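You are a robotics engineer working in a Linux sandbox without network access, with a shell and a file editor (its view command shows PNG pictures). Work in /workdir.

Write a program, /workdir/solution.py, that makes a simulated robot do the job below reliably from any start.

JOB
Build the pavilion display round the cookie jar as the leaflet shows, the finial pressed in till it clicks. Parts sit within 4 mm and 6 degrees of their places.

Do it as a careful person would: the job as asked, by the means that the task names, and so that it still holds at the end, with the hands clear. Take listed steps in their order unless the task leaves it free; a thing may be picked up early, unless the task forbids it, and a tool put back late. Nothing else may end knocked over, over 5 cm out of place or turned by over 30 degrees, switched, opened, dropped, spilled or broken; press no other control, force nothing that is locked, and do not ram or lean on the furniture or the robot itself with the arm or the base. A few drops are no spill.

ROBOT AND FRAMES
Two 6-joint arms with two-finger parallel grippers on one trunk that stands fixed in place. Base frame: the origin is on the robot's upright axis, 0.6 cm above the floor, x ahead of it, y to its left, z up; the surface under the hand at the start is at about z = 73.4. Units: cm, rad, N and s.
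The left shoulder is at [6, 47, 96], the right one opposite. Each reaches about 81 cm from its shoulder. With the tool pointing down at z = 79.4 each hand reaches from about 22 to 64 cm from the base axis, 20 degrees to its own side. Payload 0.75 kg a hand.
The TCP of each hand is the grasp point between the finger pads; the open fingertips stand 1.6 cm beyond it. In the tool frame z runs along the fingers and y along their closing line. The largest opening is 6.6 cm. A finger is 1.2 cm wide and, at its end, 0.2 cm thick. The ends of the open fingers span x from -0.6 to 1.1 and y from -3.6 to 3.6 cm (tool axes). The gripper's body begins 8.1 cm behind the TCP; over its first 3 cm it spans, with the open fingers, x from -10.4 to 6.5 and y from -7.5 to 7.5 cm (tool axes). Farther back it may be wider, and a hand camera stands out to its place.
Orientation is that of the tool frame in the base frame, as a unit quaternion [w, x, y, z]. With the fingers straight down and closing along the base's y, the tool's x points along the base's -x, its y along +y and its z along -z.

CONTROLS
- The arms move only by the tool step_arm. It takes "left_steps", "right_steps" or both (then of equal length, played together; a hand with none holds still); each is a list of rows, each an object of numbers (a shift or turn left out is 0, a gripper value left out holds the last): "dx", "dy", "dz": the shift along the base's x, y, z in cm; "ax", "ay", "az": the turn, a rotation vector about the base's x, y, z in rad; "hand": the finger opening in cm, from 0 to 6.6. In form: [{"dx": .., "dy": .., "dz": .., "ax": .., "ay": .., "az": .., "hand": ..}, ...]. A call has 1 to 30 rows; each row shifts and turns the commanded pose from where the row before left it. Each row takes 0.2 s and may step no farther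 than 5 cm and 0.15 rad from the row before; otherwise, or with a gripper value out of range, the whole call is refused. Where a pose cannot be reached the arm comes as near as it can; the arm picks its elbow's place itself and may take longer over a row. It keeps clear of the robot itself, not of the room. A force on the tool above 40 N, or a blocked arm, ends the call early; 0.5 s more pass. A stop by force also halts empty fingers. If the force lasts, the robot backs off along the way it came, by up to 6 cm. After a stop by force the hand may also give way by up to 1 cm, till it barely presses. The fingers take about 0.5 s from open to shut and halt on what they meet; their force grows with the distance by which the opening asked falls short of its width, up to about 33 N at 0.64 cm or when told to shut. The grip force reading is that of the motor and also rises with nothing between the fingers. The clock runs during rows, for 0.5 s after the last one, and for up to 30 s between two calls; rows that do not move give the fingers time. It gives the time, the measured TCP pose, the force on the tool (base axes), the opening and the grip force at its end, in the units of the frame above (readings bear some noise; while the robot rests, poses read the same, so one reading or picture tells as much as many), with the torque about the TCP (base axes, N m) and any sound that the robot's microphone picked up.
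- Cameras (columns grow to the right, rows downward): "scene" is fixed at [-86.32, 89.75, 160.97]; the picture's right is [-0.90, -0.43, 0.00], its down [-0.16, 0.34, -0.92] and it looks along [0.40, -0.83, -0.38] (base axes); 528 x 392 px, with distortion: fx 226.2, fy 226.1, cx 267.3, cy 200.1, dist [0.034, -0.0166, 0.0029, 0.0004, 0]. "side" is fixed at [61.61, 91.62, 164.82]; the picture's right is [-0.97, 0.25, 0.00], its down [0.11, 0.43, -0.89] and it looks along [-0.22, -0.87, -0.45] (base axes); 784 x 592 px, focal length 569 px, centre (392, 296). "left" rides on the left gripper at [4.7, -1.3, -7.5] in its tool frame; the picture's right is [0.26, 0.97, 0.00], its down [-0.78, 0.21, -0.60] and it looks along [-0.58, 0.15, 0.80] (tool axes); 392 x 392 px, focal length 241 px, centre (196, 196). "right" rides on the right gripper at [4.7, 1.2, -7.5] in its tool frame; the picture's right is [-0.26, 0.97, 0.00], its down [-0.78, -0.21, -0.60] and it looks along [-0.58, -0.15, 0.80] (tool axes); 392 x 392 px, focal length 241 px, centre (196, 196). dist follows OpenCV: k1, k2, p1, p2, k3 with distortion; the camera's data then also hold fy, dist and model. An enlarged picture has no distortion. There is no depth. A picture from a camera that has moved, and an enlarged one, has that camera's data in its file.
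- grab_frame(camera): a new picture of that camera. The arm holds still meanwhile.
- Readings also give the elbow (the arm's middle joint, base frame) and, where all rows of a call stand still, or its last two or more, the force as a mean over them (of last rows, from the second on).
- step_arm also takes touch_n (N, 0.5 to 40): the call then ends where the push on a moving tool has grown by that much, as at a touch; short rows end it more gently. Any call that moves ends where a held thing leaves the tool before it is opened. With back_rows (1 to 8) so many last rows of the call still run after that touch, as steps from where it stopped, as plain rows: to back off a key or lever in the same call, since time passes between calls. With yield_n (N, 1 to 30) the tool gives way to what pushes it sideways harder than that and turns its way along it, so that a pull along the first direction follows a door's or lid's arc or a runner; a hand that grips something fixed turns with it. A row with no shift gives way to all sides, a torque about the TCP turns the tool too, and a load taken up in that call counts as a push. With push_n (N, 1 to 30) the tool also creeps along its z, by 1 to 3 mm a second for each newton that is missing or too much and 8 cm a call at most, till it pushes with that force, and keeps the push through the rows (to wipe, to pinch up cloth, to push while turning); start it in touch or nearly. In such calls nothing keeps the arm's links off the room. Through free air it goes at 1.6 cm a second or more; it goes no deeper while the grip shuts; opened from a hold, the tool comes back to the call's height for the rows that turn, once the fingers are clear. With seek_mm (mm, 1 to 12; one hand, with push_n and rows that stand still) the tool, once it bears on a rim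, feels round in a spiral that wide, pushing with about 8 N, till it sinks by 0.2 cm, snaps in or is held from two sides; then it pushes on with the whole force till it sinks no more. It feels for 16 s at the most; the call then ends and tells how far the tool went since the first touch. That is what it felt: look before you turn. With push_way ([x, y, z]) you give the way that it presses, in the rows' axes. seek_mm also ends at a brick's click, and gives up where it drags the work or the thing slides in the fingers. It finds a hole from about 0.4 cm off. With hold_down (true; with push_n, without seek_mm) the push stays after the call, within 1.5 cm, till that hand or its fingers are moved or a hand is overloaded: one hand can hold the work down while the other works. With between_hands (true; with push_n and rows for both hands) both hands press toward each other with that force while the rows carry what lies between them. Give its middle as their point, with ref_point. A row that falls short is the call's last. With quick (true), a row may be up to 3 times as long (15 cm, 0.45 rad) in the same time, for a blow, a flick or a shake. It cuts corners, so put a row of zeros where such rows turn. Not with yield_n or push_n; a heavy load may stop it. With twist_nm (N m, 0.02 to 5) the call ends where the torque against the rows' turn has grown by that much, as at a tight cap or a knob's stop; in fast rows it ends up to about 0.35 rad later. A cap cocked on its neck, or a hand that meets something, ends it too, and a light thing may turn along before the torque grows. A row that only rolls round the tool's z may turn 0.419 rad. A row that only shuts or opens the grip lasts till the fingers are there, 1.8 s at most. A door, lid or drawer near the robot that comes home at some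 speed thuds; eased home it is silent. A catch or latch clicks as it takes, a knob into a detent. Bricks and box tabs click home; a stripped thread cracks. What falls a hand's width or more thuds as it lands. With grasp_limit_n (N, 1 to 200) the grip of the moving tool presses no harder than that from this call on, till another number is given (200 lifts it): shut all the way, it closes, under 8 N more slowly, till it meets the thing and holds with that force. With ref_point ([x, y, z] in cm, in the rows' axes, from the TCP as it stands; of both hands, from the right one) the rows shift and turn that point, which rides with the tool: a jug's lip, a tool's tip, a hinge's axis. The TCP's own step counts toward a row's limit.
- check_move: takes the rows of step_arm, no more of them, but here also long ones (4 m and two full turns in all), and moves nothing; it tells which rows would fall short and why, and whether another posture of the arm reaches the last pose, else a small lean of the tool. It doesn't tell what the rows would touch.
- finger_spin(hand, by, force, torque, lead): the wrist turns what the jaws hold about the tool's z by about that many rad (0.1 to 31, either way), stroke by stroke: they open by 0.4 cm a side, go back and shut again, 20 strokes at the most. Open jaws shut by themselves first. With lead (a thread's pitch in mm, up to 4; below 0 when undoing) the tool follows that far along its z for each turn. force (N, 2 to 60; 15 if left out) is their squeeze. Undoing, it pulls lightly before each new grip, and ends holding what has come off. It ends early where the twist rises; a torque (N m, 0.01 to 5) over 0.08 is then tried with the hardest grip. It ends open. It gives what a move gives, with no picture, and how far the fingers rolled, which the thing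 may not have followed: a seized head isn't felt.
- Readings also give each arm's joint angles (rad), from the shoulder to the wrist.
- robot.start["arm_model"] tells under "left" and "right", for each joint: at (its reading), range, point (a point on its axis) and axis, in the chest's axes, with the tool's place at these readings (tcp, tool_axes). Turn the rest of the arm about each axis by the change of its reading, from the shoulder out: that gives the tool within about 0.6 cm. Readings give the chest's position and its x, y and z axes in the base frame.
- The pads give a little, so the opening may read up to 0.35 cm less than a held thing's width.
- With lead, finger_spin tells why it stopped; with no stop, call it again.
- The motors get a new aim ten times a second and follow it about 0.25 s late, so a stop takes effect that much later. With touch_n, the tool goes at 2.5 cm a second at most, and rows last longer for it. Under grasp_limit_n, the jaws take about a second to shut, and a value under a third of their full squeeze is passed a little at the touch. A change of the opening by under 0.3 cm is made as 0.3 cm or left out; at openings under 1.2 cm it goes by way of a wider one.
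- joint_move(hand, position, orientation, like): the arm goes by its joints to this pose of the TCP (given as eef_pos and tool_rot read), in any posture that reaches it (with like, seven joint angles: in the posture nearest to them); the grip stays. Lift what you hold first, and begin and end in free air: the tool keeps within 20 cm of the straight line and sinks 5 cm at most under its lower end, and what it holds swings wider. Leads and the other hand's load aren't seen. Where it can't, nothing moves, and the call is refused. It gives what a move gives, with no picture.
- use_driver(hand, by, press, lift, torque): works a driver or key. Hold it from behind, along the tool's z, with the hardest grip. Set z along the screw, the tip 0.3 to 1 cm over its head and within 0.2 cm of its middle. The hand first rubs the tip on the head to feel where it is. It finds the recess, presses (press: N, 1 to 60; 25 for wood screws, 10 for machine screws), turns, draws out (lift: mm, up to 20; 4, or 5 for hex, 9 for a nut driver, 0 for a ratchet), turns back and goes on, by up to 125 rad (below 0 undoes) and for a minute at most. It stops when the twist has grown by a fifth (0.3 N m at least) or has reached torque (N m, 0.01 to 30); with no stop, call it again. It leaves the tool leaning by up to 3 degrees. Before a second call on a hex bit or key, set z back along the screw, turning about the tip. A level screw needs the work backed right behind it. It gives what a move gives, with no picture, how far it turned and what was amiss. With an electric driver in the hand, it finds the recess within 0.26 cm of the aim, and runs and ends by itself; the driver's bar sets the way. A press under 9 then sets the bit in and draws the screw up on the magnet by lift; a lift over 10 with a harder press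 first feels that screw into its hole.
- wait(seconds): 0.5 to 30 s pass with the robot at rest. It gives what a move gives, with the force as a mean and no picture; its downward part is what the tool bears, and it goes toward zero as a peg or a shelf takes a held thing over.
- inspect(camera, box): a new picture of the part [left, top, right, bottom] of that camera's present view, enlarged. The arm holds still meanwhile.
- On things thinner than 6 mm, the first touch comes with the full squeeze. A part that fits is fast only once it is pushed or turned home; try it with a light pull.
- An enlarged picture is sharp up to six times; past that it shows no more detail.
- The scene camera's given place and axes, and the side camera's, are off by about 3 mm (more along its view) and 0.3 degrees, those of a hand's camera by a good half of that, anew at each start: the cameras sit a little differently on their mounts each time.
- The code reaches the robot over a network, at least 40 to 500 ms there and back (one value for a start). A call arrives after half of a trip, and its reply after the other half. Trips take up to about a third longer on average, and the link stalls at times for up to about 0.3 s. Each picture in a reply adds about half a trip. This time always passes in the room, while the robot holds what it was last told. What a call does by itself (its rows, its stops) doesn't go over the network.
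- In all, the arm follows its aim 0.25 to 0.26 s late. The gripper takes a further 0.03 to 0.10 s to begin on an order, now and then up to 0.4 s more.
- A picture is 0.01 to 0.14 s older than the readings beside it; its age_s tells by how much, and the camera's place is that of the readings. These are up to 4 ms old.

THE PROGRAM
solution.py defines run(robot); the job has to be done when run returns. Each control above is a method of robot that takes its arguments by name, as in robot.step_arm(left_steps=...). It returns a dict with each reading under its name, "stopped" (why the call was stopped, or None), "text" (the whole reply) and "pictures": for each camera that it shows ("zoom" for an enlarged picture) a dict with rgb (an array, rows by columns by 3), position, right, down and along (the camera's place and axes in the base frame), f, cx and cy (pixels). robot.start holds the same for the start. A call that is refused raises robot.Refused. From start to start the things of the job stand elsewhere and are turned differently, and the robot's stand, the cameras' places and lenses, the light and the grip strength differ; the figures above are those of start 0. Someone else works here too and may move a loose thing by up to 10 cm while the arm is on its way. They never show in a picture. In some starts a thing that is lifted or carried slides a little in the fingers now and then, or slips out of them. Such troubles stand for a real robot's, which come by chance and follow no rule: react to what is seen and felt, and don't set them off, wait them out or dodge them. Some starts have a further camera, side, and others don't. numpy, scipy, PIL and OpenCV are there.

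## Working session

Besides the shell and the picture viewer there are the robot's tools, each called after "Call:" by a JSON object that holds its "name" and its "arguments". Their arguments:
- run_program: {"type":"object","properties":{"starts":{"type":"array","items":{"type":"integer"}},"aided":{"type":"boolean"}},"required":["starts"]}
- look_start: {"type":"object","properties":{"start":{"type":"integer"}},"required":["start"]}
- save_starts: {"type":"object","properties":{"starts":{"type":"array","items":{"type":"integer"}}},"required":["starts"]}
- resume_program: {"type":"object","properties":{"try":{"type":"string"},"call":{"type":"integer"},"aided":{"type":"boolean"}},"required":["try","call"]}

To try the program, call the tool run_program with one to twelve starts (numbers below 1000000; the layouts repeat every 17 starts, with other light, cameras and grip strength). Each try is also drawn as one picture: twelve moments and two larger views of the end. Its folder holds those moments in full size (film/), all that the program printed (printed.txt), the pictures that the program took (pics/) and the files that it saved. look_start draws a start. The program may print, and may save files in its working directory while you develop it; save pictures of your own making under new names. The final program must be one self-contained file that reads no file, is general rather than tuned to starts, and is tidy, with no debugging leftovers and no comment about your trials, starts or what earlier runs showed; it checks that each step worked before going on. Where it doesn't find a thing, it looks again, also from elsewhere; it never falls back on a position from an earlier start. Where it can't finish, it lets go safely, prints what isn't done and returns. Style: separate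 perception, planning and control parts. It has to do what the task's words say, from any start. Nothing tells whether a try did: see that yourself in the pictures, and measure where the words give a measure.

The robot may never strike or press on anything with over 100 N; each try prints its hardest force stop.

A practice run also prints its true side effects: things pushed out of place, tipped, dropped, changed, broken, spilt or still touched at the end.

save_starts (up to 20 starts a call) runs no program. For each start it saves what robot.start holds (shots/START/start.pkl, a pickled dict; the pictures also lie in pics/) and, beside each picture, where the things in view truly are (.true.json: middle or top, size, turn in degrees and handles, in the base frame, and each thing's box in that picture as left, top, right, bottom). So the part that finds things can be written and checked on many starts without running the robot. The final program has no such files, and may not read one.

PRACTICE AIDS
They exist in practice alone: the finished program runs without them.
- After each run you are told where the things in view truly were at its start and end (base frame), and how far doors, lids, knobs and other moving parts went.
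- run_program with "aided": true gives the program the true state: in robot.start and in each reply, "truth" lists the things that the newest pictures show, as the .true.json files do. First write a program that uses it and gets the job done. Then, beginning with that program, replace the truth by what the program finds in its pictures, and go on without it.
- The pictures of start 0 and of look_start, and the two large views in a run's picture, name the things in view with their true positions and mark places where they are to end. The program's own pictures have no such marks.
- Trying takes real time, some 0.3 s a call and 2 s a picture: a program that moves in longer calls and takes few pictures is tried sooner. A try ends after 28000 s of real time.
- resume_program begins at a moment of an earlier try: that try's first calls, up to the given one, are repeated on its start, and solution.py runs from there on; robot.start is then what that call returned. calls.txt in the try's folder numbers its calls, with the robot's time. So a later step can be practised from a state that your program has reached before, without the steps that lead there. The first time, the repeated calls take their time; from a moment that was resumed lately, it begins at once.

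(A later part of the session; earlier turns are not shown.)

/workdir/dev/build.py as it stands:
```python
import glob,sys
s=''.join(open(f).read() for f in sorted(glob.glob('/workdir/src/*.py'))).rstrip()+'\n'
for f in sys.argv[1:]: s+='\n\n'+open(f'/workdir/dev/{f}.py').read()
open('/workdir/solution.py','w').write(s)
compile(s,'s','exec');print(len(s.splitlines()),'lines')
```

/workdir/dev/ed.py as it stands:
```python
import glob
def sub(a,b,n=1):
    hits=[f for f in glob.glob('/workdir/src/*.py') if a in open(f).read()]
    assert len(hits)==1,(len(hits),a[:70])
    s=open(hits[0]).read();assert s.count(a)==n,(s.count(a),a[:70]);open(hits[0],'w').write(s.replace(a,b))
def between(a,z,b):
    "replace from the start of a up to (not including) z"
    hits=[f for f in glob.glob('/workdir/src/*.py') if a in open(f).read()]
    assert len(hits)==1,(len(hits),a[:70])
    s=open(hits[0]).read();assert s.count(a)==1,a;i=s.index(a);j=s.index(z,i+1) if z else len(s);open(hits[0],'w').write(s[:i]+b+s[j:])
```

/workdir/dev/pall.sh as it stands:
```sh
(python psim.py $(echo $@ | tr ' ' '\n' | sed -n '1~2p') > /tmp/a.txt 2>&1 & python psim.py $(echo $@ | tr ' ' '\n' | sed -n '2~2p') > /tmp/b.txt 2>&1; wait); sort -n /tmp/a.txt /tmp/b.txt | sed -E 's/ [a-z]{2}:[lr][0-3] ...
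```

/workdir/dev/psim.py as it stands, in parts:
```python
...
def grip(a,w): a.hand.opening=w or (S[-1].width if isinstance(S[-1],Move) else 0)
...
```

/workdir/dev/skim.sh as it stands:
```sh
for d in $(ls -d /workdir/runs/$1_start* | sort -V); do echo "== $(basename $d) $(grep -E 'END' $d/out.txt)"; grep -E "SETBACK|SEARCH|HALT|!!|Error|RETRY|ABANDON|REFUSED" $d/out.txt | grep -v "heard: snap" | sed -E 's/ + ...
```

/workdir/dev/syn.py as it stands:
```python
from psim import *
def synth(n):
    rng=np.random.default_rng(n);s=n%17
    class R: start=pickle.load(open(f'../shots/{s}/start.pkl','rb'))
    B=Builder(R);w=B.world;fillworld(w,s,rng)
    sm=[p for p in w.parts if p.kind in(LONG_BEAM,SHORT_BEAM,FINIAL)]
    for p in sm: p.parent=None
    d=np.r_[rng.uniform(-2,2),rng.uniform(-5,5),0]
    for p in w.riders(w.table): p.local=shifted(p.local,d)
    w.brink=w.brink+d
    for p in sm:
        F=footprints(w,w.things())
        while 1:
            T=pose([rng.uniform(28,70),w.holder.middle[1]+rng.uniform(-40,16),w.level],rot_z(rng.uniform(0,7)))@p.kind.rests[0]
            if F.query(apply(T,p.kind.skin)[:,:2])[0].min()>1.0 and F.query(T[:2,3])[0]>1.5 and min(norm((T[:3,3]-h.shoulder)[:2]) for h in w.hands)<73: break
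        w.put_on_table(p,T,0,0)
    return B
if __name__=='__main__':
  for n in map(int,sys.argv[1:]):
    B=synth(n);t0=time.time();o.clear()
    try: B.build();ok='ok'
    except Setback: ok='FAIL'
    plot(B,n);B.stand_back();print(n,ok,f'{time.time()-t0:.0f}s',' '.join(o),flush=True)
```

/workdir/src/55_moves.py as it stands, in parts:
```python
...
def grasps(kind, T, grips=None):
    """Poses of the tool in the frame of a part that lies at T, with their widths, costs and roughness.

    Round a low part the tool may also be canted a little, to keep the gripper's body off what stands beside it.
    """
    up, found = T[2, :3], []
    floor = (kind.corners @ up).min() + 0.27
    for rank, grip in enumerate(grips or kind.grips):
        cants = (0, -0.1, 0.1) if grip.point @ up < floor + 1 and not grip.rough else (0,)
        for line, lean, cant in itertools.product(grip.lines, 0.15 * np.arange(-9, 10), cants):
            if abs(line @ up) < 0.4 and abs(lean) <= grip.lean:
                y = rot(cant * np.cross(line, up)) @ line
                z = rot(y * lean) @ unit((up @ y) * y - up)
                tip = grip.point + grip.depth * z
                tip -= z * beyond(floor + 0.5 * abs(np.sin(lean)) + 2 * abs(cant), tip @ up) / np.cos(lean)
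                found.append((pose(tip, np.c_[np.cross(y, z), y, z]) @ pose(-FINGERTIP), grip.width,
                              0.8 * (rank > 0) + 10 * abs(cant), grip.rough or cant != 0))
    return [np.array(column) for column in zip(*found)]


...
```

```bash
cd /workdir/dev; cat > /tmp/e.py <<'EOF'
from ed import *
sub("(0, -0.1, 0.1) if grip.point","(0, -0.15, 0.15) if grip.point")
sub("0.8 * (rank > 0) + 10 * abs(cant)","0.8 * (rank > 0) + 12 * abs(cant)")
EOF
PYTHONPATH=. python /tmp/e.py; sh pall.sh $(seq 0 16)
```

```text
0 ok 36s . DRAW-sh:r[-6. -5.] . . lo:r6(0.6)* . sh:r6(0.2)* . fi:l7(0.3>0.3)* fi:r3(0.8>0.8) PRESS:r0(0.15)
1 ok 38s . DRAW-lo:r[-7. -3.] DRAW-lo:l[-6.  5.] . . lo:r8(0.3)* . sh:l7(0.2)* . fi:r2(0.6>1.0) PRESS:r0(0.15)
2 ok 45s st:r0(0.0)* lo:r2(0.5)* DRAW-pl:r[-14.  -6.] . DRAW-sh:l[-6.  5.] . . lo:l4(0.1)* . sh:l5(0.5)* . fi:r4(0.0>1.6) PRESS:r2(1.05)
3 ok 29s . DRAW-sh:r[-7. -3.] . po:l4(0.9) lo:r4(0.7) lo:l5(0.5)* . sh:l4(0.6) sh:r5(0.7) . fi:r2(0.6>1.0) PRESS:r2(1.05)
4 ok 75s . DRAW-lo:r[-6. -5.] . . lo:l4(0.3)* . sh:r4(0.6) . fi:r7(0.3>0.3)* fi:r2(0.6>1.0) PRESS:r0(0.00)
5 ok 50s . DRAW-lo:r[-8.  1.] DRAW-sh:l[-8.  2.] fi:r5(0.1>0.1)* . po:r5(0.9) lo:r4(0.4) lo:l5(0.1)* . sh:l6(0.3)* . sh:l8(0.6)* . fi:r2(0.6>1.0) PRESS:r0(0.15)
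6 ok 44s . . lo:l16(0.5)* lo:r10(0.6)* . . fi:l2(0.6>1.0) PRESS:r2(1.05)
7 ok 36s . DRAW-sh:l[-7.  3.] . . lo:l4(0.0)* . sh:l10(0.2)* sh:l4(0.9) . fi:l3(0.6>1.0) PRESS:r2(1.05)
8 ok 36s . DRAW-sh:l[-6.  5.] . po:r5(1.1) po:l6(0.9) lo:l4(0.0)* . lo:l5(0.8) sh:l4(0.8) sh:l3(0.0)* . fi:l8(0.6>0.6)* fi:r3(0.3>1.3) PRESS:r2(1.05)
9 ok 29s . . lo:l6(0.1)* . lo:l5(0.0)* . sh:l5(0.1)* . sh:l10(0.8)* . fi:l6(0.0>0.0)* fi:r2(0.6>1.0) PRESS:r2(1.05)
10 ok 32s . DRAW-sh:r[-8. -3.] . . lo:r4(0.4) . sh:l9(0.6)* . fi:l6(0.1>0.1)* fi:r2(0.6>1.0) PRESS:r0(0.00)
11 ok 44s . sh:r6(0.3)* . . sh:r8(0.5)* . fi:l6(0.3>0.3)* fi:r2(0.6>1.0) PRESS:r0(0.00)
12 ok 86s . DRAW-sh:r[-3. -8.] sh:r4(0.5)* . po:l4(0.9) . lo:l7(0.1)* . sh:l4(0.8) . fi:r7(0.6>0.6)* fi:r2(0.6>1.0) PRESS:r0(0.15)
13 ok 26s . . lo:r5(0.8) sh:l3(0.0)* . sh:r5(0.8) . fi:r4(0.3>1.3) PRESS:r0(0.00)
14 ok 35s co:r0(0.1)* DRAW-pl:r[-4. -6.] . DRAW-sh:l[-7.  4.] . lo:l5(0.0)* . sh:l4(0.1)* . wi:r4(0.6) . fi:r3(0.6>1.0) PRESS:r2(1.05)
15 ok 34s . . lo:l4(0.1)* . lo:l4(0.3)* . sh:l4(0.3)* . sh:r6(0.8) . fi:r4(0.6>1.0) PRESS:r0(0.00)
16 ok 40s . sh:r7(0.6)* . po:r5(0.9) lo:l4(0.0)* . lo:l5(0.5)* . . fi:l9(0.3>0.3)* fi:l3(0.6>1.0) PRESS:r2(1.05)
```

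```bash
cd /workdir/dev; python build.py log s1; cp -r ../src /tmp/src_a; (SRC=/tmp/src_a nohup python psim.py $(seq 18 61 | grep -vwE "22|34|51|56") $(seq 170000 170016 | grep -v 170005) > /tmp/ps.txt 2>&1 &); (SRC=/tmp/src_a nohup python syn.py $(seq 200 250) > /tmp/syn.txt 2>&1 &); head -12 lib.py
```

```text
2482 lines
import pickle,glob,sys,time,json,os
os.environ.setdefault('OMP_NUM_THREADS','1');os.environ.setdefault('OPENBLAS_NUM_THREADS','1')
for _f in sorted(glob.glob(os.environ.get('SRC','/workdir/src')+'/*.py')): exec(compile(open(_f).read(),_f,'exec'))
np.set_printoptions(precision=3,suppress=True,linewidth=200)
def camT(e):
    R=np.c_[e['right'],e['down'],e['along']];u,_,v=np.linalg.svd(R);return pose(e['position'],u@v)
def gain_of(es): return balance(np.concatenate([e['rgb'][::4,::4].reshape(-1,3) for e in es]))
def kind_of(t): return [k for k in KIT if t['name'].replace('pavilion ','')==k.name][0]
def true_pose(t):
    n=t['name'];c=np.array(t['centre']);R=rot_z(np.radians(t['yaw']));z=t['foot_top_z'][0]
    z=(z+c[2]-t['size'][2]/2+t['foot_top_z'][1]-t['size'][2])/3 if n!='finial' else z
    T=pose([c[0],c[1],z],R)
```

Call:
{"name": "run_program", "arguments": {"starts": [1014,1021,1020,1024,1025,1026,1027,1028,1029,1030,1032,1036], "aided": true}}

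```text
start 1014: the program ran to its end; ended at 1004 s after 740 calls; force stops 0; side effects: none; picture: runs/022_start1014/film.png
truly, at the start (base frame, cm): pavilion plinth middle [40.9, -27.7, 74.5], turned 179.0 degrees; post middle [31.7, 5.0, 81.7], turned -92.0 degrees; post middle [31.5, 0.5, 81.7], turned -92.0 degrees; post middle [31.4, -4.0, 81.7], turned -92.0 degrees; post middle [31.2, -8.5, 81.7], turned -92.0 degrees; cookie jar middle [30.2, -43.4, 76.0], turned -53.0 degrees; long beam middle [68.0, -31.4, 73.9], turned 22.0 degrees; long beam middle [45.5, 8.3, 73.9], turned -92.0 degrees; short beam middle [26.9, -25.5, 73.9], turned 83.0 degrees; short beam middle [60.1, -13.2, 73.9], turned 141.0 degrees; wide roof middle [49.1, -64.8, 75.8], turned 96.0 degrees; steep roof middle [26.4, -67.9, 77.7], turned -135.0 degrees; finial middle [54.6, 12.9, 73.9], turned -159.0 degrees; post holder middle [31.4, -4.0, 74.3], turned -92.0 degrees
truly, at the end (base frame, cm): pavilion plinth middle [41.0, -27.7, 74.5], turned 179.0 degrees; post middle [33.9, -33.7, 82.1], turned -105.0 degrees; post middle [34.1, -23.8, 82.1], turned -104.0 degrees; post middle [48.1, -24.0, 82.1], turned -136.0 degrees; post middle [47.9, -34.1, 82.1], turned -135.0 degrees; cookie jar middle [41.0, -28.9, 78.0], turned -38.0 degrees; long beam middle [41.1, -23.8, 86.7], turned -1.0 degrees; long beam middle [40.9, -33.9, 86.7], turned -1.0 degrees; short beam middle [48.0, -29.0, 88.3], turned 89.0 degrees; short beam middle [34.0, -28.7, 88.3], turned 89.0 degrees; wide roof middle [40.9, -29.0, 91.8], turned 179.0 degrees; steep roof middle [41.0, -29.0, 97.2], turned -1.0 degrees; finial middle [41.0, -29.0, 103.0], turned -117.0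 degrees
The pavilion is built, and the finial has clicked in.

start 1021: the program ran to its end; ended at 950 s after 745 calls; force stops 0; side effects: none; picture: runs/022_start1021/film.png
truly, at the start (base frame, cm): pavilion plinth middle [35.9, -26.2, 75.6], turned -1.0 degrees; post middle [29.7, 7.1, 82.7], turned -91.0 degrees; post middle [29.6, 2.6, 82.7], turned -91.0 degrees; post middle [29.6, -1.9, 82.7], turned -91.0 degrees; post middle [29.5, -6.4, 82.7], turned -91.0 degrees; cookie jar middle [30.0, -47.4, 77.0], turned -59.0 degrees; long beam middle [63.6, -23.4, 75.0], turned -45.0 degrees; long beam middle [66.8, -5.1, 75.0], turned 74.0 degrees; short beam middle [51.2, -9.2, 75.0], turned -138.0 degrees; short beam middle [51.1, 4.2, 75.0], turned 7.0 degrees; wide roof middle [51.8, -57.6, 76.9], turned 54.0 degrees; steep roof middle [29.7, -62.7, 78.7], turned 153.0 degrees; finial middle [52.1, -33.4, 75.0], turned 107.0 degrees; post holder middle [29.6, -1.9, 75.4], turned -91.0 degrees
truly, at the end (base frame, cm): pavilion plinth middle [35.9, -26.2, 75.6], turned -1.0 degrees; post middle [28.9, -29.9, 83.1], turned -162.0 degrees; post middle [29.0, -19.9, 83.1], turned -104.0 degrees; post middle [43.0, -20.1, 83.1], turned -138.0 degrees; post middle [42.9, -30.1, 83.1], turned -119.0 degrees; cookie jar middle [35.9, -25.0, 79.0], turned -36.0 degrees; long beam middle [35.9, -30.0, 87.8], turned 179.0 degrees; long beam middle [36.0, -20.0, 87.8], turned 179.0 degrees; wide roof middle [35.8, -25.0, 92.9], turned -1.0 degrees; steep roof middle [35.8, -25.1, 98.3], turned 179.0 degrees; finial middle [35.8, -25.1, 104.1], turned -141.0 degrees
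The pavilion is built, and the finial has clicked in.

start 1020: the program ran to its end; ended at 1294 s after 918 calls; force stops 0; side effects: none; picture: runs/022_start1020/film.png
truly, at the start (base frame, cm): pavilion plinth middle [15.3, -65.7, 75.9], turned 131.0 degrees; post middle [33.5, -16.8, 83.1], turned -134.0 degrees; post middle [30.4, -20.0, 83.1], turned -134.0 degrees; post middle [27.2, -23.3, 83.1], turned -134.0 degrees; post middle [24.1, -26.5, 83.1], turned -134.0 degrees; long beam middle [27.9, -48.1, 75.3], turned -170.0 degrees; long beam middle [45.4, -39.1, 75.3], turned 23.0 degrees; short beam middle [39.7, -61.8, 75.3], turned 82.0 degrees; wide roof middle [-7.1, -83.7, 77.2], turned 66.0 degrees; steep roof middle [-17.0, -83.2, 78.6], turned -43.0 degrees; finial middle [46.2, -35.3, 75.3], turned -170.0 degrees; post holder middle [27.2, -23.3, 75.7], turned -134.0 degrees
truly, at the end (base frame, cm): pavilion plinth middle [15.3, -65.7, 75.9], turned 131.0 degrees; post middle [33.5, -16.8, 83.1], turned -134.0 degrees; post middle [30.4, -20.0, 83.1], turned -134.0 degrees; post middle [27.2, -23.3, 83.1], turned -134.0 degrees; post middle [24.1, -26.5, 83.1], turned -134.0 degrees; long beam middle [27.9, -48.1, 75.3], turned -170.0 degrees; long beam middle [45.4, -39.1, 75.3], turned 23.0 degrees; short beam middle [39.7, -61.8, 75.3], turned 82.0 degrees; wide roof middle [-7.1, -83.7, 77.2], turned 66.0 degrees; steep roof middle [-17.0, -83.2, 78.6], turned -43.0 degrees; finial middle [46.2, -35.3, 75.3], turned -170.0 degrees; post holder middle [27.2, -23.3, 75.7], turned -134.0 degrees

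start 1024: the program ran to its end; ended at 1069 s after 726 calls; force stops 0; side effects: none; picture: runs/022_start1024/film.png
truly, at the start (base frame, cm): pavilion plinth middle [50.0, -39.9, 75.1], turned -6.0 degrees; post middle [33.4, 12.1, 82.3], turned -105.0 degrees; post middle [32.2, 7.8, 82.3], turned -105.0 degrees; post middle [31.0, 3.5, 82.3], turned -105.0 degrees; post middle [29.9, -0.9, 82.3], turned -105.0 degrees; cookie jar middle [39.3, -23.2, 76.6], turned -134.0 degrees; long beam middle [52.8, 8.5, 74.5], turned -29.0 degrees; long beam middle [63.7, -17.0, 74.5], turned 106.0 degrees; short beam middle [50.4, -15.1, 74.5], turned 87.0 degrees; short beam middle [39.5, 12.0, 74.5], turned -94.0 degrees; wide roof middle [39.0, -68.2, 76.4], turned 86.0 degrees; steep roof middle [28.7, -46.2, 78.3], turned -83.0 degrees; finial middle [27.1, -32.4, 74.5], turned -62.0 degrees; post holder middle [31.0, 3.5, 74.9], turned -105.0 degrees
truly, at the end (base frame, cm): pavilion plinth middle [50.0, -39.9, 75.1], turned -6.0 degrees; post middle [42.7, -42.8, 82.7], turned -112.0 degrees; post middle [43.8, -32.9, 82.7], turned -112.0 degrees; post middle [56.6, -44.4, 82.7], turned -157.0 degrees; post middle [57.7, -34.5, 82.7], turned -158.0 degrees; cookie jar middle [50.3, -38.6, 78.6], turned -171.0 degrees; long beam middle [49.7, -43.6, 87.3], turned 173.0 degrees; long beam middle [50.8, -33.7, 87.3], turned -7.0 degrees; short beam middle [57.1, -39.4, 88.9], turned 84.0 degrees; short beam middle [43.3, -37.8, 88.9], turned -97.0 degrees; wide roof middle [50.1, -38.7, 92.4], turned 173.0 degrees; steep roof middle [50.1, -38.7, 97.9], turned -7.0 degrees; finial middle [50.1, -38.7, 103.6], turned 167.0 degrees
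The pavilion is built, and the finial has clicked in.

start 1025: the program ran to its end; ended at 1747 s after 1520 calls; force stops 0; side effects: none; picture: runs/022_start1025/film.png
truly, at the start (base frame, cm): pavilion plinth middle [45.4, -19.9, 76.2], turned 77.0 degrees; post middle [40.2, 23.6, 83.4], turned -100.0 degrees; post middle [39.4, 19.1, 83.4], turned -100.0 degrees; post middle [38.6, 14.7, 83.4], turned -100.0 degrees; post middle [37.8, 10.3, 83.4], turned -100.0 degrees; cookie jar middle [59.6, -27.5, 77.7], turned -161.0 degrees; long beam middle [51.4, 14.9, 75.6], turned 92.0 degrees; long beam middle [70.5, -12.8, 75.6], turned 60.0 degrees; short beam middle [58.9, 4.3, 75.6], turned 98.0 degrees; short beam middle [66.1, 20.0, 75.6], turned 73.0 degrees; wide roof middle [46.3, -45.5, 77.5], turned 83.0 degrees; steep roof middle [28.6, -48.0, 79.4], turned 179.0 degrees; finial middle [30.1, -15.9, 75.6], turned 137.0 degrees; post holder middle [38.6, 14.7, 76.0], turned -100.0 degrees
truly, at the end (base frame, cm): pavilion plinth middle [45.4, -19.9, 76.2], turned 77.0 degrees; post middle [40.9, -11.7, 83.8], turned -70.0 degrees; post middle [37.8, -25.3, 83.8], turned 137.0 degrees; post middle [47.6, -27.5, 83.8], turned 150.0 degrees; post middle [50.7, -13.9, 83.8], turned -163.0 degrees; cookie jar middle [44.3, -19.5, 79.7], turned -151.0 degrees; long beam middle [49.1, -20.7, 88.4], turned 77.0 degrees; long beam middle [39.4, -18.4, 88.4], turned 77.0 degrees; short beam middle [42.7, -26.4, 90.0], turned -13.0 degrees; short beam middle [45.8, -12.8, 90.0], turned -13.0 degrees; wide roof middle [44.2, -19.7, 93.5], turned 77.0 degrees; steep roof middle [44.2, -19.7, 98.9], turned -103.0 degrees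; finial middle [44.2, -19.7, 104.7], turned -79.0 degrees
The pavilion is built, and the finial has clicked in.

start 1026: the program ran to its end; ended at 1006 s after 728 calls; force stops 0; side effects: none; picture: runs/022_start1026/film.png
truly, at the start (base frame, cm): pavilion plinth middle [39.5, -7.7, 75.6], turned 3.0 degrees; post middle [28.7, 29.8, 82.8], turned -84.0 degrees; post middle [29.1, 25.3, 82.8], turned -84.0 degrees; post middle [29.6, 20.8, 82.8], turned -84.0 degrees; post middle [30.0, 16.3, 82.8], turned -84.0 degrees; cookie jar middle [52.8, -23.0, 77.1], turned 50.0 degrees; long beam middle [58.0, 13.5, 75.0], turned -169.0 degrees; long beam middle [31.5, 37.9, 75.0], turned -3.0 degrees; short beam middle [44.1, 25.8, 75.0], turned -52.0 degrees; short beam middle [59.7, 7.9, 75.0], turned -4.0 degrees; wide roof middle [62.1, -38.4, 76.9], turned 101.0 degrees; steep roof middle [42.0, -38.2, 78.8], turned 82.0 degrees; finial middle [37.5, 20.3, 75.0], turned -98.0 degrees; post holder middle [29.6, 20.8, 75.4], turned -84.0 degrees
truly, at the end (base frame, cm): pavilion plinth middle [39.5, -7.7, 75.6], turned 3.0 degrees; post middle [46.1, -1.2, 83.2], turned -43.0 degrees; post middle [32.1, -2.0, 83.2], turned -87.0 degrees; post middle [46.7, -11.2, 83.2], turned -145.0 degrees; cookie jar middle [39.4, -6.5, 79.1], turned 59.0 degrees; long beam middle [39.2, -1.6, 87.8], turned -177.0 degrees; long beam middle [39.7, -11.5, 87.8], turned 3.0 degrees; short beam middle [32.4, -7.0, 89.4], turned 93.0 degrees; short beam middle [46.4, -6.1, 89.4], turned -87.0 degrees; wide roof middle [39.5, -6.6, 92.9], turned -177.0 degrees; steep roof middle [39.5, -6.7, 98.3], turned 3.0 degrees; finial middle [39.5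, -6.7, 104.1], turned 152.0 degrees; post holder middle [29.6, 20.8, 75.4], turned -85.0 degrees
The pavilion is built, and the finial has clicked in.

start 1027: the program ran to its end; ended at 1158 s after 864 calls; force stops 0; side effects: none; picture: runs/022_start1027/film.png
truly, at the start (base frame, cm): pavilion plinth middle [47.1, -12.7, 75.4], turned -178.0 degrees; post middle [28.3, 19.2, 82.6], turned -68.0 degrees; post middle [30.0, 15.1, 82.6], turned -68.0 degrees; post middle [31.6, 10.9, 82.6], turned -68.0 degrees; post middle [33.3, 6.7, 82.6], turned -68.0 degrees; cookie jar middle [39.0, -55.5, 76.9], turned 88.0 degrees; long beam middle [39.9, 16.2, 74.8], turned 93.0 degrees; long beam middle [46.6, 12.6, 74.8], turned -81.0 degrees; short beam middle [63.7, -0.1, 74.8], turned 65.0 degrees; short beam middle [66.1, 15.9, 74.8], turned 38.0 degrees; wide roof middle [56.0, -56.8, 76.7], turned 105.0 degrees; steep roof middle [45.3, -36.0, 78.6], turned 162.0 degrees; finial middle [42.4, 22.9, 74.8], turned -55.0 degrees; post holder middle [31.6, 10.9, 75.2], turned -68.0 degrees
truly, at the end (base frame, cm): pavilion plinth middle [47.1, -12.7, 75.4], turned -178.0 degrees; post middle [40.0, -9.2, 83.0], turned -15.0 degrees; post middle [40.4, -19.2, 83.0], turned -149.0 degrees; post middle [54.4, -18.6, 83.0], turned -87.0 degrees; post middle [53.9, -8.6, 83.0], turned -101.0 degrees; cookie jar middle [47.2, -13.9, 78.9], turned 143.0 degrees; long beam middle [47.3, -18.8, 87.6], turned 2.0 degrees; long beam middle [47.0, -8.9, 87.6], turned -178.0 degrees; short beam middle [54.1, -13.6, 89.2], turned 92.0 degrees; short beam middle [40.2, -14.1, 89.2], turned -88.0 degrees; wide roof middle [47.1, -13.9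, 92.7], turned -178.0 degrees; steep roof middle [47.1, -13.9, 98.2], turned -179.0 degrees; finial middle [47.1, -13.9, 103.9], turned -69.0 degrees
The pavilion is built, and the finial has clicked in.

start 1028: the program ran to its end; ended at 1478 s after 881 calls; force stops 0; side effects: none; picture: runs/022_start1028/film.png
truly, at the start (base frame, cm): pavilion plinth middle [51.6, -10.4, 76.2], turned 83.0 degrees; post middle [30.3, 31.1, 83.4], turned -85.0 degrees; post middle [30.7, 26.6, 83.4], turned -85.0 degrees; post middle [31.0, 22.1, 83.4], turned -85.0 degrees; post middle [31.4, 17.6, 83.4], turned -85.0 degrees; cookie jar middle [36.0, -24.7, 77.7], turned 65.0 degrees; long beam middle [49.1, 5.1, 75.6], turned -175.0 degrees; long beam middle [45.0, 17.9, 75.6], turned -104.0 degrees; short beam middle [40.9, 37.0, 75.6], turned 44.0 degrees; short beam middle [68.1, 17.4, 75.6], turned 27.0 degrees; wide roof middle [54.6, -37.9, 77.5], turned -74.0 degrees; steep roof middle [37.8, -36.1, 79.4], turned 98.0 degrees; finial middle [61.8, 9.7, 75.6], turned 160.0 degrees; post holder middle [31.0, 22.1, 76.0], turned -85.0 degrees
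truly, at the end (base frame, cm): pavilion plinth middle [51.6, -10.3, 76.2], turned 83.0 degrees; post middle [46.3, -2.6, 83.8], turned -53.0 degrees; post middle [44.5, -16.5, 83.8], turned 38.0 degrees; post middle [54.5, -17.7, 83.8], turned 173.0 degrees; post middle [56.3, -3.8, 83.8], turned -99.0 degrees; cookie jar middle [50.5, -10.1, 79.7], turned 22.0 degrees; long beam middle [55.3, -10.7, 88.4], turned -97.0 degrees; long beam middle [45.4, -9.5, 88.4], turned -97.0 degrees; short beam middle [49.5, -17.0, 90.0], turned 173.0 degrees; short beam middle [51.3, -3.1, 90.0], turned -7.0 degrees; wide roof middle [50.4, -10.2, 93.5], turned 83.0 degrees; steep roof middle [50.3, -10.2, 99.0], turned -97.0 degrees; finial middle [50.3, -10.2, 104.7], turned -92.0 degrees; post holder middle [31.1, 22.1, 76.0], turned -85.0 degrees
The pavilion is built, and the finial has clicked in.

start 1029: the program ran to its end; ended at 1033 s after 797 calls; force stops 0; side effects: none; picture: runs/022_start1029/film.png
truly, at the start (base frame, cm): pavilion plinth middle [55.8, -15.6, 75.6], turned 85.0 degrees; post middle [30.6, 16.4, 82.7], turned -90.0 degrees; post middle [30.6, 11.9, 82.7], turned -90.0 degrees; post middle [30.6, 7.4, 82.7], turned -90.0 degrees; post middle [30.6, 2.9, 82.7], turned -90.0 degrees; cookie jar middle [39.2, -40.5, 77.0], turned -137.0 degrees; long beam middle [34.3, 31.0, 75.0], turned -1.0 degrees; long beam middle [52.6, 14.2, 75.0], turned 107.0 degrees; short beam middle [44.5, 4.5, 75.0], turned 72.0 degrees; short beam middle [68.9, 15.9, 75.0], turned -71.0 degrees; wide roof middle [55.1, -45.0, 76.9], turned 95.0 degrees; steep roof middle [39.3, -26.3, 78.7], turned -80.0 degrees; finial middle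 [39.9, 20.1, 75.0], turned -62.0 degrees; post holder middle [30.6, 7.4, 75.4], turned -90.0 degrees
truly, at the end (base frame, cm): pavilion plinth middle [55.8, -15.6, 75.6], turned 85.0 degrees; post middle [49.0, -22.0, 83.1], turned 175.0 degrees; post middle [59.0, -22.8, 83.1], turned -141.0 degrees; post middle [60.1, -8.9, 83.1], turned -154.0 degrees; post middle [50.2, -8.1, 83.1], turned -107.0 degrees; cookie jar middle [54.6, -15.5, 79.0], turned -36.0 degrees; long beam middle [49.6, -15.0, 87.8], turned -95.0 degrees; long beam middle [59.6, -15.8, 87.8], turned 86.0 degrees; short beam middle [55.1, -8.4, 89.4], turned -4.0 degrees; short beam middle [54.1, -22.4, 89.4], turned 175.0 degrees; wide roof middle [54.6, -15.5, 92.9], turned 85.0 degrees; steep roof middle [54.5, -15.6, 98.3], turned -95.0 degrees; finial middle [54.5, -15.6, 104.1], turned -104.0 degrees
The pavilion is built, and the finial has clicked in.

start 1030: the program ran to its end; ended at 1388 s after 894 calls; force stops 0; side effects: none; picture: runs/022_start1030/film.png
truly, at the start (base frame, cm): pavilion plinth middle [39.1, -27.3, 75.3], turned -164.0 degrees; post middle [32.2, 13.7, 82.5], turned -80.0 degrees; post middle [32.9, 9.2, 82.5], turned -80.0 degrees; post middle [33.6, 4.8, 82.5], turned -80.0 degrees; post middle [34.4, 0.4, 82.5], turned -80.0 degrees; cookie jar middle [61.5, -29.3, 76.8], turned -35.0 degrees; long beam middle [36.5, -11.5, 74.7], turned -10.0 degrees; long beam middle [51.0, 5.8, 74.7], turned -106.0 degrees; short beam middle [58.5, 3.2, 74.7], turned 93.0 degrees; short beam middle [63.4, -13.2, 74.7], turned 110.0 degrees; wide roof middle [50.0, -56.8, 76.6], turned 71.0 degrees; steep roof middle [30.4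, -51.7, 78.5], turned 24.0 degrees; finial middle [43.4, 14.9, 74.7], turned 165.0 degrees; post holder middle [33.6, 4.8, 75.1], turned -80.0 degrees
truly, at the end (base frame, cm): pavilion plinth middle [39.1, -27.3, 75.3], turned -164.0 degrees; post middle [34.0, -35.2, 82.9], turned -72.0 degrees; post middle [31.3, -25.6, 82.9], turned -163.0 degrees; post middle [44.8, -21.8, 82.9], turned -118.0 degrees; cookie jar middle [39.4, -28.4, 78.8], turned -56.0 degrees; long beam middle [38.1, -23.6, 87.5], turned 16.0 degrees; wide roof middle [39.3, -28.5, 92.6], turned 16.0 degrees; steep roof middle [39.2, -28.5, 98.1], turned 16.0 degrees; finial middle [39.2, -28.5, 103.8], turned 153.0 degrees
The pavilion is built, and the finial has clicked in.

start 1032: the program ran to its end; ended at 1148 s after 863 calls; force stops 0; side effects: none; picture: runs/022_start1032/film.png
truly, at the start (base frame, cm): pavilion plinth middle [39.4, -12.2, 75.8], turned 2.0 degrees; post middle [39.2, 22.6, 83.0], turned -94.0 degrees; post middle [38.9, 18.1, 83.0], turned -94.0 degrees; post middle [38.6, 13.6, 83.0], turned -94.0 degrees; post middle [38.3, 9.1, 83.0], turned -94.0 degrees; cookie jar middle [36.9, -29.3, 77.3], turned -33.0 degrees; long beam middle [55.6, 11.7, 75.2], turned 67.0 degrees; long beam middle [55.1, 27.7, 75.2], turned -159.0 degrees; short beam middle [70.7, 16.4, 75.2], turned 148.0 degrees; short beam middle [58.7, -7.3, 75.2], turned 137.0 degrees; wide roof middle [53.8, -39.0, 77.1], turned 85.0 degrees; steep roof middle [35.9, -49.4, 79.0], turned 18.0 degrees; finial middle [59.4, -16.8, 75.2], turned 110.0 degrees; post holder middle [38.6, 13.6, 75.6], turned -94.0 degrees
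truly, at the end (base frame, cm): pavilion plinth middle [39.3, -12.2, 75.8], turned 1.0 degrees; post middle [32.4, -16.2, 83.4], turned 152.0 degrees; post middle [46.2, -5.9, 83.4], turned -60.0 degrees; post middle [32.2, -6.2, 83.4], turned -103.0 degrees; post middle [46.4, -15.8, 83.4], turned -72.0 degrees; cookie jar middle [39.4, -11.0, 79.3], turned -14.0 degrees; long beam middle [39.4, -16.0, 88.0], turned 2.0 degrees; long beam middle [39.2, -6.0, 88.0], turned -179.0 degrees; short beam middle [46.3, -10.8, 89.6], turned -89.0 degrees; wide roof middle [39.3, -11.1, 93.1], turned 1.0 degrees; steep roof middle [39.2, -11.1, 98.6], turned 1.0 degrees; finial middle [39.2, -11.1, 104.3], turned 29.0 degrees
The pavilion is built, and the finial has clicked in.

start 1036: the program ran to its end; ended at 1114 s after 828 calls; force stops 0; side effects: none; picture: runs/022_start1036/film.png
truly, at the start (base frame, cm): pavilion plinth middle [44.0, -13.3, 74.5], turned 4.0 degrees; post middle [33.2, 25.9, 81.6], turned -82.0 degrees; post middle [33.9, 21.4, 81.6], turned -82.0 degrees; post middle [34.5, 17.0, 81.6], turned -82.0 degrees; post middle [35.2, 12.5, 81.6], turned -82.0 degrees; cookie jar middle [61.6, -14.0, 75.9], turned -99.0 degrees; long beam middle [59.2, 13.1, 73.9], turned 166.0 degrees; long beam middle [44.9, 30.9, 73.9], turned 135.0 degrees; short beam middle [56.2, 29.2, 73.9], turned -57.0 degrees; short beam middle [54.5, 3.9, 73.9], turned 23.0 degrees; wide roof middle [60.1, -40.9, 75.8], turned 108.0 degrees; steep roof middle [40.7, -39.4, 77.6], turned -103.0 degrees; finial middle [38.6, 16.4, 73.9], turned -87.0 degrees; post holder middle [34.5, 17.0, 74.3], turned -82.0 degrees
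truly, at the end (base frame, cm): pavilion plinth middle [44.0, -13.3, 74.5], turned 4.0 degrees; post middle [36.6, -7.6, 82.0], turned -43.0 degrees; post middle [37.3, -17.6, 82.0], turned -27.0 degrees; post middle [51.2, -16.7, 82.0], turned -146.0 degrees; post middle [50.6, -6.7, 82.0], turned -70.0 degrees; cookie jar middle [44.0, -12.1, 77.9], turned -130.0 degrees; wide roof middle [43.9, -12.2, 91.8], turned -176.0 degrees; steep roof middle [43.9, -12.2, 97.2], turned -176.0 degrees; finial middle [43.9, -12.2, 103.0], turned 147.0 degrees
The pavilion is built, and the finial has clicked in.
```

```bash
cd /workdir; sh dev/skim.sh 022 | cut -c1-220 | head -150
```

```text
== 022_start1014 [740] END t=1004 real=1401 cpu=80
[381] SEARCH leafle [ 76.44 -63.02 86.19];
== 022_start1020 [918] END t=1294 real=1125 cpu=71
[61] SEARCH plinth None;[157] SEARCH wide [ -6.11 -85.1 74.55];[166] SEARCH steep None;[274] SEARCH holder [ 25.61 -23.91 72.3 ];[282] SEARCH long1 [ 45.78 -45.15 71.91];[290] SEARCH short1 None;[382] SEARCH jar None;[47
== 022_start1021 [745] END t=950 real=1535 cpu=61
[104] SEARCH long1 [59.28 -6.21 74.9 ];[742] !! step_arm stopped in row 2 (right hand): the held thing left the tool; the commanded pose is now the m;[742] SETBACK the right arm stopped short;[743] !! step_arm stopped in
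== 022_start1024 [726] END t=1068 real=1553 cpu=132
[99] SEARCH long0 [ 56.07 -19.3 74.56];[490] SEARCH leafle [ 74.29 -55.96 87.07];[503] SETBACK the short beam is not where it was;[503] SEARCH short1 [42.8 3.42 74.58];
== 022_start1025 [1520] END t=1747 real=2446 cpu=151
[47] SEARCH steep [ 30.06 -46.84 79.42];[97] SETBACK the short beam is not where it was;[97] SEARCH short1 [66.04 20.41 75.48];[233] RETRY post0;[252] RETRY post0;[270] RETRY post0;[350] RETRY post2;[364] RETRY post2;[37
== 022_start1026 [728] END t=1006 real=1539 cpu=80

== 022_start1027 [864] END t=1158 real=1915 cpu=90
[114] SEARCH short0 [56.44 2.76 74.68];[168] SEARCH short1 [59.33 19.24 74.61];[407] SETBACK the long beam is not where it was;
== 022_start1028 [881] END t=1478 real=2141 cpu=77
[54] SEARCH short1 [67.52 16.67 75.55];[157] SEARCH short0 [63.09 22.64 75.58];[838] RETRY finial;
== 022_start1029 [797] END t=1033 real=1393 cpu=72

== 022_start1030 [894] END t=1387 real=1873 cpu=74
[108] SEARCH short0 [ 55.93 -15.66 74.7 ];[585] RETRY short1;[605] RETRY short1;[790] SETBACK the fingers missed the finial;
== 022_start1032 [863] END t=1148 real=1762 cpu=114
[103] SEARCH short0 [ 56.31 -14.27 75.4 ];[394] RETRY post0;[655] RETRY short1;[689] SETBACK the wide roof is not where it was;[689] SEARCH wide [ 54.36 -38.57 77.26];[701] SEARCH holder [38.84 14.02 75.82];
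== 022_start1036 [828] END t=1114 real=1593 cpu=91
```

```bash
cd /workdir; wc -l /tmp/ps.txt /tmp/syn.txt; grep FAIL /tmp/ps.txt /tmp/syn.txt | cut -c1-200; ps aux | grep python | head; wc -l src/*
```

```text
    8 /tmp/ps.txt
   51 /tmp/syn.txt
   59 total
/tmp/syn.txt:224 FAIL 23s co:r0(0.3) po:l2(0.6) po:l1(0.3) po:r2(0.8) po:l3(0.8) lo:r2(0.6) <NO LONG BEAM CAN BE BROUGHT TO ITS SEAT>
/tmp/syn.txt:243 FAIL 29s co:r0(0.3) DRAW-lo:l[-8. -1.] po:r2(0.8) po:l1(0.5) po:r5(0.9) po:l7(1.1) lo:l6(0.1)* lo:r2(0.5) lo:l7(0.2)* lo:r0(0.0) sh:l4(0.9) sh:l6(0.4)* sh:r2(0.6) wi:r0(0.0) st:r1(0.1
/tmp/syn.txt:244 FAIL 51s co:r0(0.1) po:l1(0.3) po:r3(0.8) po:l0(0.0) po:l1(0.4) lo:l0(0.1) lo:l9(0.9) sh:l3(0.5) <NO SHORT BEAM CAN BE BROUGHT TO ITS SEAT>
/tmp/syn.txt:250 FAIL 51s co:r0(0.0) lo:r7(0.5)* sh:r4(0.1)* po:l1(0.5) po:r1(0.5) po:l0(0.1) po:r3(0.8) lo:r0(0.0) lo:l6(0.1)* lo:r1(0.5) sh:r0(0.0) sh:l1(0.4) wi:r0(0.0) st:r0(0.1) <NO FINIAL CAN BE
agent     9679  0.0  0.0   4320  2668 ?        S    06:42   0:00 grep python
   127 src/10_math.py
   220 src/20_solids.py
   150 src/25_parts.py
    54 src/27_kinematics.py
   203 src/30_fit.py
   197 src/35_world.py
   266 src/40_vision.py
   135 src/50_space.py
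   309 src/55_moves.py
   107 src/57_seats.py
   162 src/60_control.py
   304 src/65_handling.py
   121 src/70_job.py
  2355 total
```

```bash
cd /workdir; cat /tmp/ps.txt | cut -c1-300; cat dev/skim.sh; cat dev/pall.sh; cat dev/psim.py | head -80
```

```text
18 ok 30s co:r0(0.1) DRAW-lo:r[-8. -1.] po:r0(0.0) po:r0(0.0) po:r0(0.1) po:r0(0.3) lo:r2(0.6) lo:r4(0.6) sh:r0(0.1) sh:l5(0.4)* sh:r0(0.0) wi:r0(0.0) st:r0(0.0) fi:r2(0.6>1.0) PRESS:r0(0.00)
Traceback (most recent call last):
  File "/workdir/dev/psim.py", line 73, in <module>
    class R: start=pickle.load(open(f'../shots/{s}/start.pkl','rb'))
  File "/workdir/dev/psim.py", line 73, in R
    class R: start=pickle.load(open(f'../shots/{s}/start.pkl','rb'))
                               ~~~~^^^^^^^^^^^^^^^^^^^^^^^^^^^^^^^^
FileNotFoundError: [Errno 2] No such file or directory: '../shots/19/start.pkl'
for d in $(ls -d /workdir/runs/$1_start* | sort -V); do echo "== $(basename $d) $(grep -E 'END' $d/out.txt)"; grep -E "SETBACK|SEARCH|HALT|!!|Error|RETRY|ABANDON|REFUSED" $d/out.txt | grep -v "heard: snap" | sed -E 's/ +/ /g' | cut -c1-110 | tr '\n' ';'; echo; done
(python psim.py $(echo $@ | tr ' ' '\n' | sed -n '1~2p') > /tmp/a.txt 2>&1 & python psim.py $(echo $@ | tr ' ' '\n' | sed -n '2~2p') > /tmp/b.txt 2>&1; wait); sort -n /tmp/a.txt /tmp/b.txt | sed -E 's/ [a-z]{2}:[lr][0-3]\([0-9.]*\)( |$)/ . /g; s/ [a-z]{2}:[lr][0-3]\([0-9.]*\)( |$)/ . /g; s/\. \././g;s/\. \././g'
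from lib import *
from contextlib import suppress
def fillworld(w,s,rng=None):
    th=things(s);w.table.local=pose(true_pose([t for t in th if 'plinth' in t['name']][0])[2,3]*UP)
    for h in w.hands:
        if rng: h.offsets=rng.normal(0,1,6)*np.radians([1,.7,.7,3,1.5,2.5])
        w.move(h,PARKED-h.offsets)
    for t in th:
        k=kind_of(t)
        if k is POST: continue
        p=[p for p in w.of_kind(k) if not p.known][0];w.put_on_table(p,k.resting(true_pose(t),w.level),0,0)
    lf=w.of_kind(LEAFLET)[0]
    if not lf.known:
        P=np.vstack([p.skin for p in w.parts if p.known]);x=P[np.abs(P[:,1]+45)<23,0].max()
        w.put_on_table(lf,pose([x+11.5,-45,w.level],rot_z(-np.pi/2)),0,0)
    for p in w.riders(None):
        for s2 in list(range(s%17,62,17))+[170000+s%17]:
            t2=things(s2);c=[t for t in t2 if kind_of(t) is p.kind];pl=[t for t in t2 if 'plinth' in t['name']]
            for t in c if pl else []:
                T=p.kind.resting(w.plinth.world@inverse(true_pose(pl[0]))@true_pose(t),w.level)
                if not p.known and all(norm(T[:3,3]-q.world[:3,3])>4 for q in w.of_kind(p.kind) if q.known): w.put_on_table(p,T,0,0)
    b,m=pickle.load(open('brinks.pkl','rb'))[s%17];w.brink=b+(w.plinth.middle-m)
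import lib;lib.brink=lambda w,p:w.brink
o=[]
def go(a,q):
    if not in_range(a.hand,q,1): raise Setback('range'+str(np.round(q-a.hand.offsets,2)))
    a.world.move(a.hand,q-a.hand.offsets)
def follow(a,path,pace=1,**k):
    go(a,path[-1])
    if k:
        st=S[-1];p=st.part;p.parent=a.world.table;p.local=shifted(inverse(p.parent.world)@p.local,-st.shift);c=apply(st.tools[0],FINGERTIP)*[1,0,0]*(p.kind is not PLINTH)
        for j in range(20):
            r=p.world[:3,:3]@c;d=st.shift/20;rho=p.kind.high[0]**2/4;om=np.cross(r,d)/(rho+r@r)*UP;p.local=twisted(p.local,np.r_[d-np.cross(om,r),om])
def glide(a,T,*x,**k): go(a,a.hand.posture(T));return 0
def grip(a,w): a.hand.opening=w or (S[-1].width if isinstance(S[-1],Move) else 0)
Arm.press=lambda a,d:False
def ph(h,m): h.approach(m);h.back_off(m);h.arms[m.hand].clicked=True;o.append(f"PRESS:{m.hand.name[0]}{m.cost:.0f}({ln(m.part.world@m.grasp):.2f})")
Handler.press_home=ph
Arm.follow=follow;Arm.glide=glide;Arm.settle=glide;Arm.grip=grip;Arm.relax=lambda a:0;Arm.anchor=lambda a:setattr(a,'adrift',False)
Vision.shoot=Vision.zoom=lambda *a:1;Vision.review=Vision.watch=lambda v,*a:set(v.world.parts);Vision.track=lambda *a:True
Handler.wake=Handler.survey=Handler.search=lambda *a:0
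S=[];_p=Builder.perform
def ln(T): return angle_between(T[:3,2],-UP)
def perform(b,m):
    S.append(m);k=m.part.kind
    if len(S)>6 and all(x.part is m.part for x in S[-7:]): b.setbacks=6;raise Setback('loop')
    if isinstance(m,Move): o.append(f"{k.name[:2]}:{m.hand.name[0]}{m.cost:.0f}({ln(m.part.world@m.grasp):.1f}"+(f">{ln(m.base.world@m.place@m.grasp):.1f}" if k is FINIAL else '')+f"){'' if m.base is b.world.plinth else '*'}")
    else: o.append(f"DRAW-{k.name[:2]}:{m.hand.name[0]}{m.shift[:2].round()}")
    _p(b,m)
Builder.perform=perform
def sb(s,*a): Exception.__init__(s,*a);x='<'+a[0].upper()+'>';x in o[-3:] or o.append(x)
Setback.__init__=sb
_w=Handler.post_watcher
def pw(h,m):
    r=_w(h,m)
    if not r: o.append('NOWATCH')
    elif norm(r.camera.world[:3,3]-destination(h.world,m)[:3,3])>50: o.append('far')
    return r
Handler.post_watcher=pw
_k=Handler.park
Handler.park=lambda h,x:_k(h,x) or o.append('NOPARK')
def plot(B,name):
    w=B.world;im=np.full((330,560,3),255,np.uint8);P=lambda p:np.c_[230-p[:,1]*3.8,380-p[:,0]*3.8].astype(np.int32)
    for p in w.parts:
        if p.known: cv2.polylines(im,[cv2.convexHull(P(p.skin))],True,{LONG_BEAM:(0,0,255),SHORT_BEAM:(160,160,0),FINIAL:(0,160,255)}.get(p.kind,(90,90,90)),1+(p.parent is w.table and bool(p.kind.grips)))
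    for h in w.hands:
        for r in(60,70): cv2.circle(im,tuple(P(h.shoulder[None])[0].tolist()),int(r*3.8),(255,200,200))
    g=grid(np.arange(15,100,2),np.arange(-85,60,2))
    for p in P(w.brink): cv2.circle(im,tuple(p.tolist()),0,(0,200,0))
    cv2.putText(im,str(name),(5,20),0,.7,0);cv2.imwrite(f'/tmp/p{name}.png',im)
if __name__=='__main__':
  for s in map(int,sys.argv[1:]):
    class R: start=pickle.load(open(f'../shots/{s}/start.pkl','rb'))
    B=Builder(R);fillworld(B.world,s,np.random.default_rng(s));t0=time.time();o.clear()
    try: B.build();ok='ok'
    except Setback: ok='FAIL'
    plot(B,s);B.stand_back();print(s,ok,f'{time.time()-t0:.0f}s',' '.join(o),flush=True)
```

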